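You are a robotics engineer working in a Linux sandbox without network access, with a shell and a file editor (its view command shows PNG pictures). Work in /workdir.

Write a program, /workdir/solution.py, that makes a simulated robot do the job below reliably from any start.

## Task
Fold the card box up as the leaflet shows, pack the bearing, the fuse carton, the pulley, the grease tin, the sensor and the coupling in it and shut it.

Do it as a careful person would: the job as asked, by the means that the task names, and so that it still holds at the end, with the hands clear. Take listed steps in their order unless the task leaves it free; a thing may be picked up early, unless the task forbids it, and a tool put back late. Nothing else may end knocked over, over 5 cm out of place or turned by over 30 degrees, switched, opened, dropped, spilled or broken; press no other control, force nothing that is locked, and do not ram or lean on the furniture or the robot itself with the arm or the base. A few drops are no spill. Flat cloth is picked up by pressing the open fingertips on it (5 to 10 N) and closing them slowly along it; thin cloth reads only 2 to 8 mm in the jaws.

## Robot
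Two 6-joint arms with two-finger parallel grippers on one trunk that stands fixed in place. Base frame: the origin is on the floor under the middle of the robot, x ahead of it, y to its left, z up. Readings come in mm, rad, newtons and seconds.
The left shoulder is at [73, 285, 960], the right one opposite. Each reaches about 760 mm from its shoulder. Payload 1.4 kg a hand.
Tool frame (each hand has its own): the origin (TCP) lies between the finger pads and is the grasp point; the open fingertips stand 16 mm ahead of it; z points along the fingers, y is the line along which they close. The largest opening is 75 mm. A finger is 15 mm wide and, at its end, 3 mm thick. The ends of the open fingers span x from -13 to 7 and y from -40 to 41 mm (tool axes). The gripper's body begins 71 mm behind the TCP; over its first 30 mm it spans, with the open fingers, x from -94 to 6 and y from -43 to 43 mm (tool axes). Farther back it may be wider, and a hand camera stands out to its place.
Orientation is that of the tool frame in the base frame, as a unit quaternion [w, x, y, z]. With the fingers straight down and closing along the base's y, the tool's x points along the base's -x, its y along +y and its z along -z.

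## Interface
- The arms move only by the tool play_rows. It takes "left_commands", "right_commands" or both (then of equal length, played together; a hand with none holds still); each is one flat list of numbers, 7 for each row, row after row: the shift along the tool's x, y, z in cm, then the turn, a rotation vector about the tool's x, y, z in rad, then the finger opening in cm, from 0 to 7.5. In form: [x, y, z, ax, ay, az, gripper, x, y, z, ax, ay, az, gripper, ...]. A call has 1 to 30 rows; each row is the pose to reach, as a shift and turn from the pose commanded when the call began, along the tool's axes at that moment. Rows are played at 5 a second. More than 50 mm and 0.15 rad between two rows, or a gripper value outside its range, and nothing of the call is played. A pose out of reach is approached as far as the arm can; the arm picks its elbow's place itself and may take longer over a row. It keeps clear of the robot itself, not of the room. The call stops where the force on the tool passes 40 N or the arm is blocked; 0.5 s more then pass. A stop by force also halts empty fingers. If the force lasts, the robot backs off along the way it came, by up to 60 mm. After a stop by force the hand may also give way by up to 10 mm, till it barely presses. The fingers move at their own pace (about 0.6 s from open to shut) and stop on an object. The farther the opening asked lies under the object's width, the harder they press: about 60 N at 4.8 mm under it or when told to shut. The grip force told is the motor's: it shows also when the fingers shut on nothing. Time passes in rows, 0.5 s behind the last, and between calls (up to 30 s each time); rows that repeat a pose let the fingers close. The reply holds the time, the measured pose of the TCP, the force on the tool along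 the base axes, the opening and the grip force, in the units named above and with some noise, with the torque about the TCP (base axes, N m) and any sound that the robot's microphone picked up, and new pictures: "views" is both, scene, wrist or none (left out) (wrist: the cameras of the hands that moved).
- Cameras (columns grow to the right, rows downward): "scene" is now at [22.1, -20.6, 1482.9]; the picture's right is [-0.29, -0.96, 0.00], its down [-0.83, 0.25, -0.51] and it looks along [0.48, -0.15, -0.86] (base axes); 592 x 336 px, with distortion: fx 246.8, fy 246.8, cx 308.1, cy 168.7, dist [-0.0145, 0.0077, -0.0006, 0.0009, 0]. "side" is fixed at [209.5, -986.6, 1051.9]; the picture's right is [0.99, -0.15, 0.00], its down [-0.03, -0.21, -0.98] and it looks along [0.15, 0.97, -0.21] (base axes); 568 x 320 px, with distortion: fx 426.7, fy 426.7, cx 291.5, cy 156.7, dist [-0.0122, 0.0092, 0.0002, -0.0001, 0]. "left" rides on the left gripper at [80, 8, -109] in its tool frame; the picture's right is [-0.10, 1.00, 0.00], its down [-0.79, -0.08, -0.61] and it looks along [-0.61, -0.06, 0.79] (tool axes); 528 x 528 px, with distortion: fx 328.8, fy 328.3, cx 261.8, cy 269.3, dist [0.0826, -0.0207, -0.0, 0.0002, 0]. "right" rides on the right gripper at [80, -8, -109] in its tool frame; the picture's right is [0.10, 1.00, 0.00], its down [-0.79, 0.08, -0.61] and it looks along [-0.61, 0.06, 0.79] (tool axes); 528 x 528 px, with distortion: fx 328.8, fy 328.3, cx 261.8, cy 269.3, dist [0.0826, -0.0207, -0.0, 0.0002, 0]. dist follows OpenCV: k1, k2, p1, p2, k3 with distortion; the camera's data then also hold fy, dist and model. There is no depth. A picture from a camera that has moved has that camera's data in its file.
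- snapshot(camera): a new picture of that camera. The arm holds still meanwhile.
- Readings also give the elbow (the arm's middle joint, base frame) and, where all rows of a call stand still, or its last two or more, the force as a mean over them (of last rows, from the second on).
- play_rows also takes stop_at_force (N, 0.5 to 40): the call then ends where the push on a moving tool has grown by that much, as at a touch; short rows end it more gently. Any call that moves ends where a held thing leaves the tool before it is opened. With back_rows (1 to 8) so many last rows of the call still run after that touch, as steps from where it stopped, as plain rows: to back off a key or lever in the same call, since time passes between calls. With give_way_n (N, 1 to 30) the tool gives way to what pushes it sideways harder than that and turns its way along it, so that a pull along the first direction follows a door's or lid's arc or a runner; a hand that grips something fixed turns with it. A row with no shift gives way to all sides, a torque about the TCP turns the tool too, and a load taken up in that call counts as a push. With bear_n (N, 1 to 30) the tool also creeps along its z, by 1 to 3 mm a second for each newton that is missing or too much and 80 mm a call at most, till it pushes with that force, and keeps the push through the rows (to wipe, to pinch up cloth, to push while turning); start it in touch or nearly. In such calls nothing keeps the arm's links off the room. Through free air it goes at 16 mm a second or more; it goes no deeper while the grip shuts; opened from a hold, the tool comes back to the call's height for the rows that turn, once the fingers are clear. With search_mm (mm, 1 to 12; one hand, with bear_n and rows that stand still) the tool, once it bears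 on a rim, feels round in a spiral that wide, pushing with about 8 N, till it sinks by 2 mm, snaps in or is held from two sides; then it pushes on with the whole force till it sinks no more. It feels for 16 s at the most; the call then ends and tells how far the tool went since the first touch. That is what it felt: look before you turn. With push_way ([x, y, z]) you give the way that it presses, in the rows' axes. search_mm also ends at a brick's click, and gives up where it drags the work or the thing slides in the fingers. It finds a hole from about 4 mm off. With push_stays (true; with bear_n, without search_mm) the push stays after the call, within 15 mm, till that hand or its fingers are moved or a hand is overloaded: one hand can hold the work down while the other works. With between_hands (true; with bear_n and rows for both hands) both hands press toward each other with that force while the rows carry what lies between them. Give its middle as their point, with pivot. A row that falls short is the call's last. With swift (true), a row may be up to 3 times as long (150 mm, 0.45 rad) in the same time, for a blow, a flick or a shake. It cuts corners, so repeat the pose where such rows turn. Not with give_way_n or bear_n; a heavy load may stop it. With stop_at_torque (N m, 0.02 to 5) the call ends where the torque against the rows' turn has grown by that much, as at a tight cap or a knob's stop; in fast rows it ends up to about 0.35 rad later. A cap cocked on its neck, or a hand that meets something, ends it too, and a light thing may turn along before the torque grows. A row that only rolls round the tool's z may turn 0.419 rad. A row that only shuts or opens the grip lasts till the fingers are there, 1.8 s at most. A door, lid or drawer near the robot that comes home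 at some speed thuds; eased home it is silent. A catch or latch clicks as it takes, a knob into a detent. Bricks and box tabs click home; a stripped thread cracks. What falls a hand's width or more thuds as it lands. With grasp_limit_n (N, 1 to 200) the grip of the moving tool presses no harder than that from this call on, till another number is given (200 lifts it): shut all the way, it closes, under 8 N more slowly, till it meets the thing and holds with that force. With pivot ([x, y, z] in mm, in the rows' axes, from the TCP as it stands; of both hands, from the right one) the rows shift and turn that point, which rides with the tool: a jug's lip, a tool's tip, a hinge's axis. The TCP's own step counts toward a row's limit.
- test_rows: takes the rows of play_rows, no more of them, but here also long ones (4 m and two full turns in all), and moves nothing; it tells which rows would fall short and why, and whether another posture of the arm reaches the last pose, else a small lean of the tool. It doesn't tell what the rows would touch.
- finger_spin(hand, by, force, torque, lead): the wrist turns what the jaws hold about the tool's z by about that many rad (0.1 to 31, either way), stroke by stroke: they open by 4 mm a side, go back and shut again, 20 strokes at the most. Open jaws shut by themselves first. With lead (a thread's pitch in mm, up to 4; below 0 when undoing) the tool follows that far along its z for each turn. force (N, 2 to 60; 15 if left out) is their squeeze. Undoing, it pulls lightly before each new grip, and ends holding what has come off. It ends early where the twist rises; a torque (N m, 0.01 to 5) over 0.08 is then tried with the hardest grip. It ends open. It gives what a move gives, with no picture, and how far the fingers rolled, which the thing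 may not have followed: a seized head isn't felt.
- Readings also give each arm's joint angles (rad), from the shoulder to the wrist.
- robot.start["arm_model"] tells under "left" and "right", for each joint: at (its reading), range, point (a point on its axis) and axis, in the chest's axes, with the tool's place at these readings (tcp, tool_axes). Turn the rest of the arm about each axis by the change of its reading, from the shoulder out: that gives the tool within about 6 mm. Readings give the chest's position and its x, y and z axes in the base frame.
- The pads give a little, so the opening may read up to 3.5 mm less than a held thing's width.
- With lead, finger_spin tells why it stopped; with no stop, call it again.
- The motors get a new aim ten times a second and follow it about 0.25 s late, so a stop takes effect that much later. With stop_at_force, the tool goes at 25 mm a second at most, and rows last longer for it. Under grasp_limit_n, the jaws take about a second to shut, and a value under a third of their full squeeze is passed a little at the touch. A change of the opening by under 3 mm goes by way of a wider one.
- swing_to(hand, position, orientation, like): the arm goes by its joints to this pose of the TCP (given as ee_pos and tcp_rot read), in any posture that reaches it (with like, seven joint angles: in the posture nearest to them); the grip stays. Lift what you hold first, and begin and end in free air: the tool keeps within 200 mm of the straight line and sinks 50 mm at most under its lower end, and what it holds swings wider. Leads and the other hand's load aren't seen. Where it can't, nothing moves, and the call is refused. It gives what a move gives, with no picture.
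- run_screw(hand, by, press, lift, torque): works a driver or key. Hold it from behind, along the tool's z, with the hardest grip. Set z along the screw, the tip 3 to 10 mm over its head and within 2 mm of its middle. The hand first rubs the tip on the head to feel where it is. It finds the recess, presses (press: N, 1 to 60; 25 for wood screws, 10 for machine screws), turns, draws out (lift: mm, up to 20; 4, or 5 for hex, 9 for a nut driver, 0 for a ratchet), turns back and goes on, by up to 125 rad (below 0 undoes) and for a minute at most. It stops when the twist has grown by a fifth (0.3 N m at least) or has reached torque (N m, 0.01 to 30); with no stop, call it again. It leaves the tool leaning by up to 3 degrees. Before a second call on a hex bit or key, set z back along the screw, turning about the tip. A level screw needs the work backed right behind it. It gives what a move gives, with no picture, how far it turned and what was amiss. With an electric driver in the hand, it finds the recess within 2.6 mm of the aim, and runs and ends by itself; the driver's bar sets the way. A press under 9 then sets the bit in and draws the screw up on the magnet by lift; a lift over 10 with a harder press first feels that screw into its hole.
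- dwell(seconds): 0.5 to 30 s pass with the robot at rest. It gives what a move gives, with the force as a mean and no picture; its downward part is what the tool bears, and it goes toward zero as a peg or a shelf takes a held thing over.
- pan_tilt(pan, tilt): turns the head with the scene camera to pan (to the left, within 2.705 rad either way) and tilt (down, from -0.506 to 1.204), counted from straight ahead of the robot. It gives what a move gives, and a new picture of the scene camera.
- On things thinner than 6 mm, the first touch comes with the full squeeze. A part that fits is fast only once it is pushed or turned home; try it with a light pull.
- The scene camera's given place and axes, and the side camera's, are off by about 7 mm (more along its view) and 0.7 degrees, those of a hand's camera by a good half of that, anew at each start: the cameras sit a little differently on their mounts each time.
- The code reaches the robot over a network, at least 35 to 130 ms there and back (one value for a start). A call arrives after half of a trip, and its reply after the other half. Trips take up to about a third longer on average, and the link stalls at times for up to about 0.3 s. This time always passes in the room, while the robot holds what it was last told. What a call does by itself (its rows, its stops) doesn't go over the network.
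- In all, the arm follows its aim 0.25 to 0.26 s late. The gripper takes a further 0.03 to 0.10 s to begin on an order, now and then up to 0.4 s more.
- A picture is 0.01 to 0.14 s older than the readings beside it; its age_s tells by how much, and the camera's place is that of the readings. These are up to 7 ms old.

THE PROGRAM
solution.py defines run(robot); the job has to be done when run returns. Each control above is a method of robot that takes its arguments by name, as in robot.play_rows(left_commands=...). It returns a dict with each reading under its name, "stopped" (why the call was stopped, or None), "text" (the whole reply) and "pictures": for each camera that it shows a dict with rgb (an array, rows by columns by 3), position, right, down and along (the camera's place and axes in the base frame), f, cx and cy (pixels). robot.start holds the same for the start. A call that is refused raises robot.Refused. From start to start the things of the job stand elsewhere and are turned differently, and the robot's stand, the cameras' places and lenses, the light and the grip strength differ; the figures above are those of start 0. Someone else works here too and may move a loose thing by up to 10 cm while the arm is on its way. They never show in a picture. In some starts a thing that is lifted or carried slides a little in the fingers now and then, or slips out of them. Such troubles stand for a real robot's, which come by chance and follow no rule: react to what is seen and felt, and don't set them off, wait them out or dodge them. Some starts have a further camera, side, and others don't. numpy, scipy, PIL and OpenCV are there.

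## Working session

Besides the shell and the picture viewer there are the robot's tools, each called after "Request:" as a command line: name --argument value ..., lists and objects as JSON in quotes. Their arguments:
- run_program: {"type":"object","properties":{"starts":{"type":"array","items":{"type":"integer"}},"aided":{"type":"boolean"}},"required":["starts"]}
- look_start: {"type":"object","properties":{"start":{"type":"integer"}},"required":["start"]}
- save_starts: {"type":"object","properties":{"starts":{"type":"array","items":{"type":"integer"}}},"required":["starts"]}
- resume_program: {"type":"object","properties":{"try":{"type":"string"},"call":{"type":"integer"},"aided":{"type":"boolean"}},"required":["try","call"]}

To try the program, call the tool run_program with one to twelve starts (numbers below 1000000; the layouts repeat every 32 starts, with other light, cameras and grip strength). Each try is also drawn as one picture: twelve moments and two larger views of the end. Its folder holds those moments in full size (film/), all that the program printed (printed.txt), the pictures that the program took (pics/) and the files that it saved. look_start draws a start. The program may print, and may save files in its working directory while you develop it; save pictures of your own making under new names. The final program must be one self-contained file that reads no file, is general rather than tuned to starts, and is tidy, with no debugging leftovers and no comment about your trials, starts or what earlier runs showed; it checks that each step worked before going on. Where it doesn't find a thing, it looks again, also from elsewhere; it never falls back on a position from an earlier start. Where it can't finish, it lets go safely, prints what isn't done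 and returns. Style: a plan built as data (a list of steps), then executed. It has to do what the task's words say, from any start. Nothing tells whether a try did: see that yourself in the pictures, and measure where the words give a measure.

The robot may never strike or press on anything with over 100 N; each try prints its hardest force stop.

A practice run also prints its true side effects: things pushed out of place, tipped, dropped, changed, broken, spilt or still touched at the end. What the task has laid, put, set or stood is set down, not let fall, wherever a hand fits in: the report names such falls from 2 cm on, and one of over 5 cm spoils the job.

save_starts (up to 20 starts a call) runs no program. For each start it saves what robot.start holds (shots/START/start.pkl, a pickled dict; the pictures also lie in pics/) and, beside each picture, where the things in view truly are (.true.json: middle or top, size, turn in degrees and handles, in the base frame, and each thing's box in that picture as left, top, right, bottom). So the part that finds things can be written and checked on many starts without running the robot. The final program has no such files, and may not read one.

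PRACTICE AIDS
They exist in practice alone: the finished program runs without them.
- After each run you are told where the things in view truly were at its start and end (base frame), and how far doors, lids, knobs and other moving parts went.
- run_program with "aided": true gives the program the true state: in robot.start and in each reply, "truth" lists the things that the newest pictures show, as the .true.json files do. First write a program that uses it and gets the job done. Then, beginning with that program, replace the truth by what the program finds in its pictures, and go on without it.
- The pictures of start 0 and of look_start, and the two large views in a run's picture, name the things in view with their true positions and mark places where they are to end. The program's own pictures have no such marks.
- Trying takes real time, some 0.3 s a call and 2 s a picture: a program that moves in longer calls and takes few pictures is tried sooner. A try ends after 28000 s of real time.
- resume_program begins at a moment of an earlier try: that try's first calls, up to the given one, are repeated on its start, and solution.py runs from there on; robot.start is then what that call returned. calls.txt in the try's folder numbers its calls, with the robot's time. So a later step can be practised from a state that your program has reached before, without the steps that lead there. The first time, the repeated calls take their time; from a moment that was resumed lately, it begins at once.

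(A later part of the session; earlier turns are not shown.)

```bash
cd /workdir; wc -l src/*.py dev/*.py; cat src/j_pack.py src/k_plan.py
```

```text
   169 src/a_math.py
   109 src/b_box.py
    62 src/c_shape.py
   386 src/d_see.py
   133 src/e_things.py
   104 src/f_move.py
   259 src/g_cell.py
   260 src/h_look.py
   790 src/i_fold.py
   217 src/j_pack.py
    97 src/k_plan.py
    11 dev/an1.py
    13 dev/an2.py
    67 dev/base0.py
   195 dev/c_see0.py
    37 dev/cal1.py
    30 dev/cal2.py
    39 dev/cal3.py
    36 dev/cal4.py
    13 dev/cal5.py
     8 dev/ds.py
   221 dev/e_exp.py
     8 dev/ed.py
    49 dev/fake.py
    60 dev/flat.py
    19 dev/grip.py
    36 dev/lib.py
    37 dev/maps.py
    17 dev/mont.py
    20 dev/ortho0.py
    27 dev/ortho1.py
     9 dev/pk.py
     9 dev/pk2.py
    23 dev/redo.py
    30 dev/stations.py
    13 dev/t1.py
    17 dev/t10.py
    14 dev/t11.py
    10 dev/t12.py
    28 dev/t13.py
    13 dev/t14.py
    17 dev/t15.py
    14 dev/t2.py
    17 dev/t3.py
    18 dev/t4.py
    13 dev/t5.py
    14 dev/t6.py
    13 dev/t7.py
     9 dev/t8.py
    18 dev/t9.py
    31 dev/t_kin.py
    14 dev/tips.py
   137 dev/x_dev.py
  4010 total


# ---------------------------------------------------------------------------------------------
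# Packing
# ---------------------------------------------------------------------------------------------
GRASP_HEIGHT = 5.   # of the fingertips over what the part stands on
PUT_PLAY = 7        # mm by which the fingers open to leave a part in the box
Grasp = namedtuple('Grasp', 'hand side tilt')


def raised(way, height, grip, pace=14.):
    return way._replace(p=way.p + height * EZ, grip=grip, pace=pace)


class Packer:
    def __init__(self, cell, lookout, folder):
        self.cell, self.world, self.lookout, self.folder = cell, cell.world, lookout, folder
        self.home = None    # where the tray stood before it was slid

    def others(self, name):
        """Spheres of all the other parts, in the base frame."""
        return np.vstack([NOTHING, *(placed(part_balls(other), seen.foot, rz(seen.yaw)) for other, seen in self.cell.parts().items() if other != name)])

    def best(self, name, grasp, feet, yaws, cost, play):
        """The roomiest of many poses of a part (base frame) for a grasp with some play in the fingers: its price and waypoint."""
        cell, arm, others = self.cell, self.cell.arms[grasp.hand], self.others(name)
        R = rz(yaws + grasp.side) @ DOWN @ ry(grasp.tilt)
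        tip = feet + (GRASP_HEIGHT + 5 * abs(sin(grasp.tilt))) * EZ + R[..., 2] * [7, 7, 0]
        way = Way(*cell.to_box(tip, R), min(PARTS[name][grasp.side % 180 == 0] + play, 75), pace=14)
        q, _, strain = cell.solve(grasp.hand, [way, raised(way, 30, 0), raised(way, 65, 0)])
        good = np.flatnonzero(np.isfinite(strain))
        good = good[np.argsort(cost[good] + strain[good])[:150]]
        if not len(good):
            return np.inf, None
        balls, part = arm.body(q[:, good], way.grip), placed(part_balls(name), feet[good], rz(yaws[good]))
        room = np.min([gap(balls[0], others), gap(part, others) + 4 + 99 * (play > PUT_PLAY), cell.room(balls, 2 * len(FINGER)).min(0), cell.card_room(balls, {}, ['base']).min(0)], 0)
        total = np.where(room > -1, cost[good] + strain[good] + np.square(np.maximum(10 - room, 0) / 6), np.inf)
        return total.min(), pick(way, good[total.argmin()])

    def slots(self, name, anywhere=False):
        """Poses for a part in the box (base frame), and what each costs."""
        part = PARTS[name]
        x, y = (range(-60, 61, 10), range(-40, 51, 10)) if anywhere else (part.slot[0] + vec(0, -4, 4), part.slot[1] + vec(0, -5, 5))
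        x, y, yaw = grid(x, y, range(0, 360, 15 if part.length == part.width else 90 if anywhere else 10))
        half = np.abs(rim(part.length, part.width) @ inv(rz(yaw))).max(1)
        fits = (abs(x) + half[:, 0] < 82) & (y + half[:, 1] < 68) & (y - half[:, 1] > -55)
        cost = np.hypot(x - part.slot[0], y - part.slot[1]) / 20 + 2 * abs(sin(yaw)) * (part.length != part.width)
        return self.cell.to_base(vec(x, y, CARD)[fits], rz(0))[0], yaw[fits] + self.world.pose[2], cost[fits]

    def distance(self, hand, feet):
        return np.linalg.norm((feet - self.world.kin[hand].foot)[..., :2], axis=-1)

    def spare_places(self, name, hand):
        """Poses for a part on the tray or the table, within easy reach of a hand."""
        x, y, yaw = grid(range(320, 521, 25), range(-420, 150, 25), range(0, 360, 30))
        feet, tray = np.array([self.lookout.set_down(foot) for foot in vec(x, y, 0)]), self.cell.blocks['tray']
        balls = placed(part_balls(name), feet, rz(yaw))
        inside = -np.max(balls[..., :3] @ tray[:-1, :3].T - tray[:-1, 3], (1, 2))
        free = ((inside > 30) | (prism_gap(balls, tray) > 20)) & (gap(balls, self.others(name)) > 22) & (self.card_gap(balls) > 45)
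        return feet[free], yaw[free], np.maximum(self.distance(hand, feet[free]) - 440, 0) / 80 + (inside[free] < 0) / 2

    def card_gap(self, balls):
        Rb, tb = self.world.box()
        return card_gap(placed(balls, -tb @ Rb, Rb.T), self.world.angles())

    def plan(self, name, seen, places):
        """The best grasp to take a part from where it lies to one of some poses: price, grasp and the two waypoints."""
        disc = PARTS[name].length == PARTS[name].width
        turns, best = seen.yaw + np.arange(0, 360, 10 if disc else 360), (np.inf,)
        for tilt, hand, side in product((0, -10, 10, -20, 20, -28, -35, -42), HANDS[::-1], (0,) if disc else (0, 180, 90, 270)):
            grasp, price = Grasp(hand, side, tilt), abs(tilt) / 30 + (side % 180) / 120
            if price + .2 < best[0]:
                first, take = min((self.best(name, grasp, seen.foot + 0 * col(turns), turns, 0 * turns + toll, play)
                                   for play, toll in ((30, 0), (14, .8))), key=lambda option: option[0])
                if price + first < best[0]:
                    second, put = self.best(name, grasp, *places, PUT_PLAY)
                    best = min(best, (price + first + second, grasp, take, put), key=lambda plan: plan[0])
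        return best

    def effort(self, hand):
        """How hard it is for a hand to fill the empty slots, where the box lies."""
        far = sum(self.distance(hand, seen.foot) > 600 for seen in self.cell.lying.values())
        return 1 + .5 * far + max(min(self.best(name, Grasp(hand, 0, tilt), *self.slots(name), PUT_PLAY)[0] + abs(tilt) / 30 for tilt in (0, -20))
                                  for name in PARTS if name not in self.cell.packed)

    def pack(self, name):
        """Take a part to its slot; one that lies too far off for that is first set down nearer."""
        cell = self.cell
        if name not in cell.lying:
            self.lookout.search(name)
        _, hand = self.folder.station(lambda: min((self.effort(hand), hand) for hand in HANDS), 3.2)
        seen = cell.lying.pop(name)
        others = [partial(self.spare_places, name, hand), partial(self.slots, name, True)][::1 if self.distance(hand, seen.foot) > 500 else -1]
        for _ in range(3):
            plans = (self.plan(name, seen, places()) for places in (partial(self.slots, name), *others))
            _, grasp, take, put = next((plan for plan in plans if plan[0] < 4), (0, None, None, None))
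            if not grasp:
                self.lookout.record(name, seen, laid=True)
                return name in cell.packed or self.draw_tray()
            cell.park(OTHER[grasp.hand])
            cell.reach(grasp.hand, raised(take, 50, take.grip))
            planned, seen = seen, self.lookout.sight(grasp.hand, name, seen)
            if np.linalg.norm(seen.foot - planned.foot) < 8 and abs(sin(seen.yaw - planned.yaw)) < .2:
                twist = rz((seen.yaw - planned.yaw + 90) % 180 - 90)
                take = take._replace(p=take.p + (seen.foot - planned.foot) @ self.world.box()[0], R=twist @ take.R)
                return self.transfer(name, grasp.hand, take, put)
        raise Moved(f'the {name} does not lie still')

    def tray_corners(self):
        tray = self.lookout.tray
        return tray.foot + rim(*TRAY_SIZE) @ rz(tray.yaw).T + TRAY_RIM / 2 * EZ

    def crowding(self):
        """How far the tray reaches into the room for folding the box; a blank that lies across needs more, to be turned."""
        return self.tray_corners()[:, 1].max() - (25 if abs(self.world.pose[2] + 90) < 55 else -150)

    def tray_aside(self):
        return not self.lookout.tray or self.crowding() < 0

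    def tray_home(self):
        return self.home is None or np.linalg.norm(self.lookout.tray.foot - self.home) < 20

    def tray_free(self, shifts):
        """Whether the tray would pass the box on each of some shifts."""
        corners = self.tray_corners()
        outline = np.vstack(np.linspace(corners, np.roll(corners, 1, 0), 14))
        return np.min([self.card_gap(placed(np.c_[outline, 0 * outline[:, 0]], share * shifts, np.eye(3))) for share in (.3, .6, 1)], 0) > 15

    def draw_tray(self, aside=False):
        """Slide the tray so that its farthest parts come within reach, and if asked, out of the box's way."""
        shifts = vec(*grid(range(-130, 1, 10), range(-195, 91, 15)), 0)
        feet = np.array([self.lookout.tray.foot, *(seen.foot for seen in self.cell.lying.values())]) + shifts[:, None]
        far = np.maximum(np.min([self.distance(hand, feet) for hand in HANDS], 0).max(1) - 570, 0)
        crowding = aside * np.maximum(self.crowding() + shifts[:, 1] + 70, 0)
        cost = np.where(self.tray_free(shifts), np.linalg.norm(shifts, axis=1) + 3 * far + 2 * crowding, np.inf)
        if np.linalg.norm(shifts[cost.argmin()]) < 15 or np.isinf(cost.min()):
            raise Trouble('no hand can take it')
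        self.home = self.lookout.tray.foot if self.home is None else self.home
        self.slide_tray(shifts[cost.argmin()])

    def put_tray_back(self):
        shift = self.home - self.lookout.tray.foot
        self.cell.blocks["tray's way"] = prism(np.vstack([self.tray_corners(), self.tray_corners() + shift]), 2, TABLE + TRAY_RIM)
        try:
            self.folder.station(lambda: (0 if self.tray_free(shift) else np.inf,))
        finally:
            del self.cell.blocks["tray's way"]
        self.slide_tray(shift)

    def slide_tray(self, shift):
        """Pinch the middle of one of the tray's rims and slide the tray over the table."""
        cell, tray, (Rb, _) = self.cell, self.lookout.tray, self.world.box()
        edge, flip, tilt = grid(range(4), (1, -1), (0, -15, 15, -28, 28))
        out = rz(tray.yaw + 90 * edge) @ EX
        p = tray.foot + out * col(TRAY_SIZE[edge.astype(int) % 2] / 2 - 2) + col(TRAY_FLOOR + 5 * abs(sin(tilt))) * EZ
        pinch = Way(*cell.to_box(p, aim(-EZ, col(flip) * np.cross(EZ, out)) @ ry(tilt)), 0., -2 * EZ, pace=8)
        slid = pinch._replace(p=pinch.p + shift @ Rb)
        options = []
        for hand in HANDS:
            q, _, strain = cell.solve(hand, [raised(way, height, 36.) for way in (pinch, slid) for height in (0, 50)])
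            balls = cell.arms[hand].body(q, 36.)
            free = np.minimum(cell.room(balls, 2 * len(FINGER)), cell.card_room(balls)).min(0) > 6
            price = np.where(free, strain + abs(tilt) / 30 - 2 * abs(out @ unit(shift)), np.inf)
            options.append((price.min(), hand, price.argmin()))
        price, hand, i = min(options)
        if np.isinf(price):
            raise NoWay('no hand can slide the tray')
        pinch, slid, arm = pick(pinch, i), pick(slid, i), cell.arms[hand]
        cell.park(OTHER[hand])
        cell.reach(hand, raised(pinch, 50, 36.))
        cell.settle(hand)
        cell.move({hand: [raised(pinch, 10, 36.)._replace(force=NO_FORCE), raised(pinch, 0, 36., 3), *[pinch] * 3]})
        before, held = arm.pose[0], arm.width > 1
        self.note('rim', hand, pinch)
        if held:
            pull = slid._replace(force=slid.force + 3 * unit(shift) @ Rb)
            cell.move({hand: [pinch._replace(force=pull.force), pull]})
            cell.move({hand: [pull._replace(p=pull.p + (shift - arm.pose[0] + before) @ Rb * [1, 1, 0])]})
            self.note('tray', hand, slid)
        moved, here = (arm.pose[0] - before) * [held, held, 0], Way(*cell.at(hand), 0.)
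        self.lookout.tray = tray._replace(foot=tray.foot + moved)
        cell.lying.update({name: seen._replace(foot=seen.foot + moved) for name, seen in cell.lying.items()})
        cell.move({hand: [here, *[raised(here, 2, 30.)] * 2, raised(here, 55, 30.)]})

    def transfer(self, name, hand, take, put):
        cell, arm = self.cell, self.cell.arms[hand]

        def check(moment):
            if arm.width < 12:
                raise Trouble(f'the {name} {moment}')

        cell.move({hand: [raised(take, 50, take.grip), raised(take, 14, take.grip)]})
        cell.settle(hand)
        cell.move({hand: [raised(take, 0, take.grip, 5)]})
        cell.move({hand: [raised(take, 0, 0.)] * 5}, grasp_limit_n=30)
        self.note('took', hand, take)
        check('was missed')
        cell.load = hand
        cell.move({hand: [raised(take, 8, 0., 5), raised(take, 40, 0.)]})
        check('slipped out as it was lifted')
        cell.travel(hand, cell.joints(hand, raised(put, 65, 0.)), 0., part_balls(name))
        check('slipped out on the way')
        into_box = (abs(put.p[:2]) < 90).all()
        if into_box:
            self.lookout.glance(hand)
        cell.move({hand: [raised(put, 65, 0.), raised(put, 14, 0.)]})
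        cell.settle(hand)
        cell.move({hand: [raised(put, -4, 0., 4)] * 2})
        self.note('put', hand, put)
        cell.load = None
        opened = max(put.grip, arm.width + 8)
        cell.move({hand: [*[raised(put, -2, opened)] * 2, raised(put, 25, opened, 8), raised(put, 65, opened), raised(put, 90, 75.)]}, grasp_limit_n=200)
        foot = cell.to_base(put.p - put.R[:, 2] * [7, 7, 0], put.R)[0]
        self.lookout.record(name, self.lookout.sight(hand, name, Sighting(0, self.lookout.set_down(foot), 0)), laid=True)

    def note(self, *what):
        pass


# ---------------------------------------------------------------------------------------------
# The plan. A step tells what to do, how to see that it is done, which folds it changes, and at
# which distances ahead and turns of the box the arms can do it; then how often to try it, whether
# the job needs it, and whether it stays done once it has been seen done.
# ---------------------------------------------------------------------------------------------
MISHAPS = (Trouble, ValueError, IndexError)     # the last two come of a choice among no candidates
Step = namedtuple('Step', 'what action done folds homes tries needed stays', defaults=((), (), 5, True, True))


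def build_plan(cell, lookout, folder, packer):
    def past(least, *folds):
        return lambda: sum(cell.world.angles()[fold] for fold in folds) > least

    def both(first, second):
        return lambda: first() and second()

    sides = {'side_r': 'right', 'side_l': 'left'}
    ears = {'ear_br': 'back right', 'ear_fr': 'front right', 'ear_fl': 'front left', 'ear_bl': 'back left'}
    for_sides, for_ears = [(400, -90), (420, -100), (380, -75)], [(400, -95), (385, -105), (420, -90)]
    for_front, for_parts = [(440, -108), (455, -100), (440, -80)], [(385, -10), (385, -35), (400, 15)]
    for_lid, rolled = [(410, 20), (435, 15), (400, -35)], ['front', 'top', 'inner']
    return [
        Step('draw the tray aside', partial(packer.draw_tray, aside=True), packer.tray_aside, tries=2, needed=False),
        *(step for side, name in sides.items() for step in (
            Step(f'lift the {name} side', partial(folder.pry, side), past(13, side), [side], for_sides, 7),
            Step(f'raise the {name} side', partial(folder.push, side), past(76, side), carried_by(side), for_sides))),
        *(Step(f'fold the {name} ear in', partial(folder.twist, ear), past(70, ear), [ear], for_ears) for ear, name in ears.items()),
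        Step('crease the front wall', folder.tip_forward, past(12, 'front'), ['front', 'top'], for_front),
        Step('raise the front wall', folder.curl, both(past(26, 'front'), past(35, 'top', 'inner')), rolled, for_front),
        *(Step(f'set the {name} side upright', partial(folder.straighten, side), past(80, side), [side], tries=1, needed=False) for side, name in sides.items()),
        Step('roll the front wall over the ears', folder.roll, both(past(80, 'front'), past(165, 'top', 'inner')), rolled, for_front, 6),
        Step('raise the back wall', folder.raise_back, past(28, 'back'), ['back', 'lid'], [(445, -50), (450, -30), (420, -120)]),
        Step('bend the right wing', partial(folder.wring, 'wing_r'), past(84, 'wing_r'), ['wing_r', 'back'], [(490, 52), (475, 60), (490, 165)]),
        Step('bend the left wing', partial(folder.wring, 'wing_l'), past(84, 'wing_l'), ['wing_l', 'back'], [(475, 125), (455, 140)]),
        Step('bend the tuck', folder.bend_tuck, past(52, 'tuck'), ['tuck', 'back'], [(440, 15), (410, 10), (460, 25)]),
        *(Step(f'pack the {name}', partial(packer.pack, name), partial(cell.packed.__contains__, name), (), for_parts, 7, stays=False) for name in PARTS),
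        Step('see all the parts in the box', lookout.count, lambda: lookout.counted == len(PARTS), tries=2, needed=False, stays=False),
        Step('put the tray back', packer.put_tray_back, packer.tray_home, homes=for_lid, stays=False),
        Step('shut the lid', folder.shut, both(past(78, 'back'), past(160, 'back', 'lid')), ['back', 'lid', 'tuck'], for_lid, 6),
        Step('press the lid home', folder.press_lid, both(lambda: folder.pressed, past(171, 'back', 'lid')), ['back', 'lid'], tries=3)]


def patiently(look, folder, tries=3):
    """Take a look; if that goes wrong, bring the hands clear and begin it again."""
    for _ in range(tries - 1):
        try:
            return look()
        except MISHAPS as trouble:
            print(f'looking: {trouble}')
            folder.withdraw()
    look()


def execute(todo, cell, lookout, folder):
    """Work on the first step that is not done, and look at the outcome, till all are done.

    Steps that stay done are struck off the list; a part that turns out to be missing is packed anew."""
    tries, last = Counter(), None
    while True:
        ahead = list(dropwhile(lambda step: step.done() or not step.needed and tries[step.what] >= step.tries, todo))
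        todo[:] = [step for step in todo if step in ahead or not step.stays]
        if not ahead:
            return
        step = ahead[0]
        if tries[step.what] >= step.tries:
            raise Trouble(f'could not {step.what}')
        folder.homes, folder.tried, cell.heard, last = step.homes, folder.tried if step is last else [], '', step
        try:
            step.action()
            folder.let_go()
            tries[step.what] += 1
        except MISHAPS as trouble:
            print(f'{step.what}: {trouble}')
            if isinstance(trouble, (Slid, Moved)):
                folder.tried = folder.tried[:-1]
            tries[step.what] += .3 if isinstance(trouble, (Slid, Moved)) else 1
            folder.withdraw()
        patiently(partial(lookout.survey, step.folds), folder)


def run(robot):
    cell = Cell(robot)
    lookout = Lookout(cell)
    folder = Folder(cell, lookout)
    todo = build_plan(cell, lookout, folder, Packer(cell, lookout, folder))
    try:
        for look in (lookout.get_bearings, lookout.calibrate, lookout.survey):
            patiently(look, folder)
        execute(todo, cell, lookout, folder)
        print('The box is folded, packed and shut.')
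    except MISHAPS as trouble:
        print(f'Stopped: {trouble}. Not done:', ', '.join(step.what for step in todo if step.needed and not step.done()))
        with suppress(*MISHAPS):
            folder.withdraw()
            cell.park(*HANDS)
```

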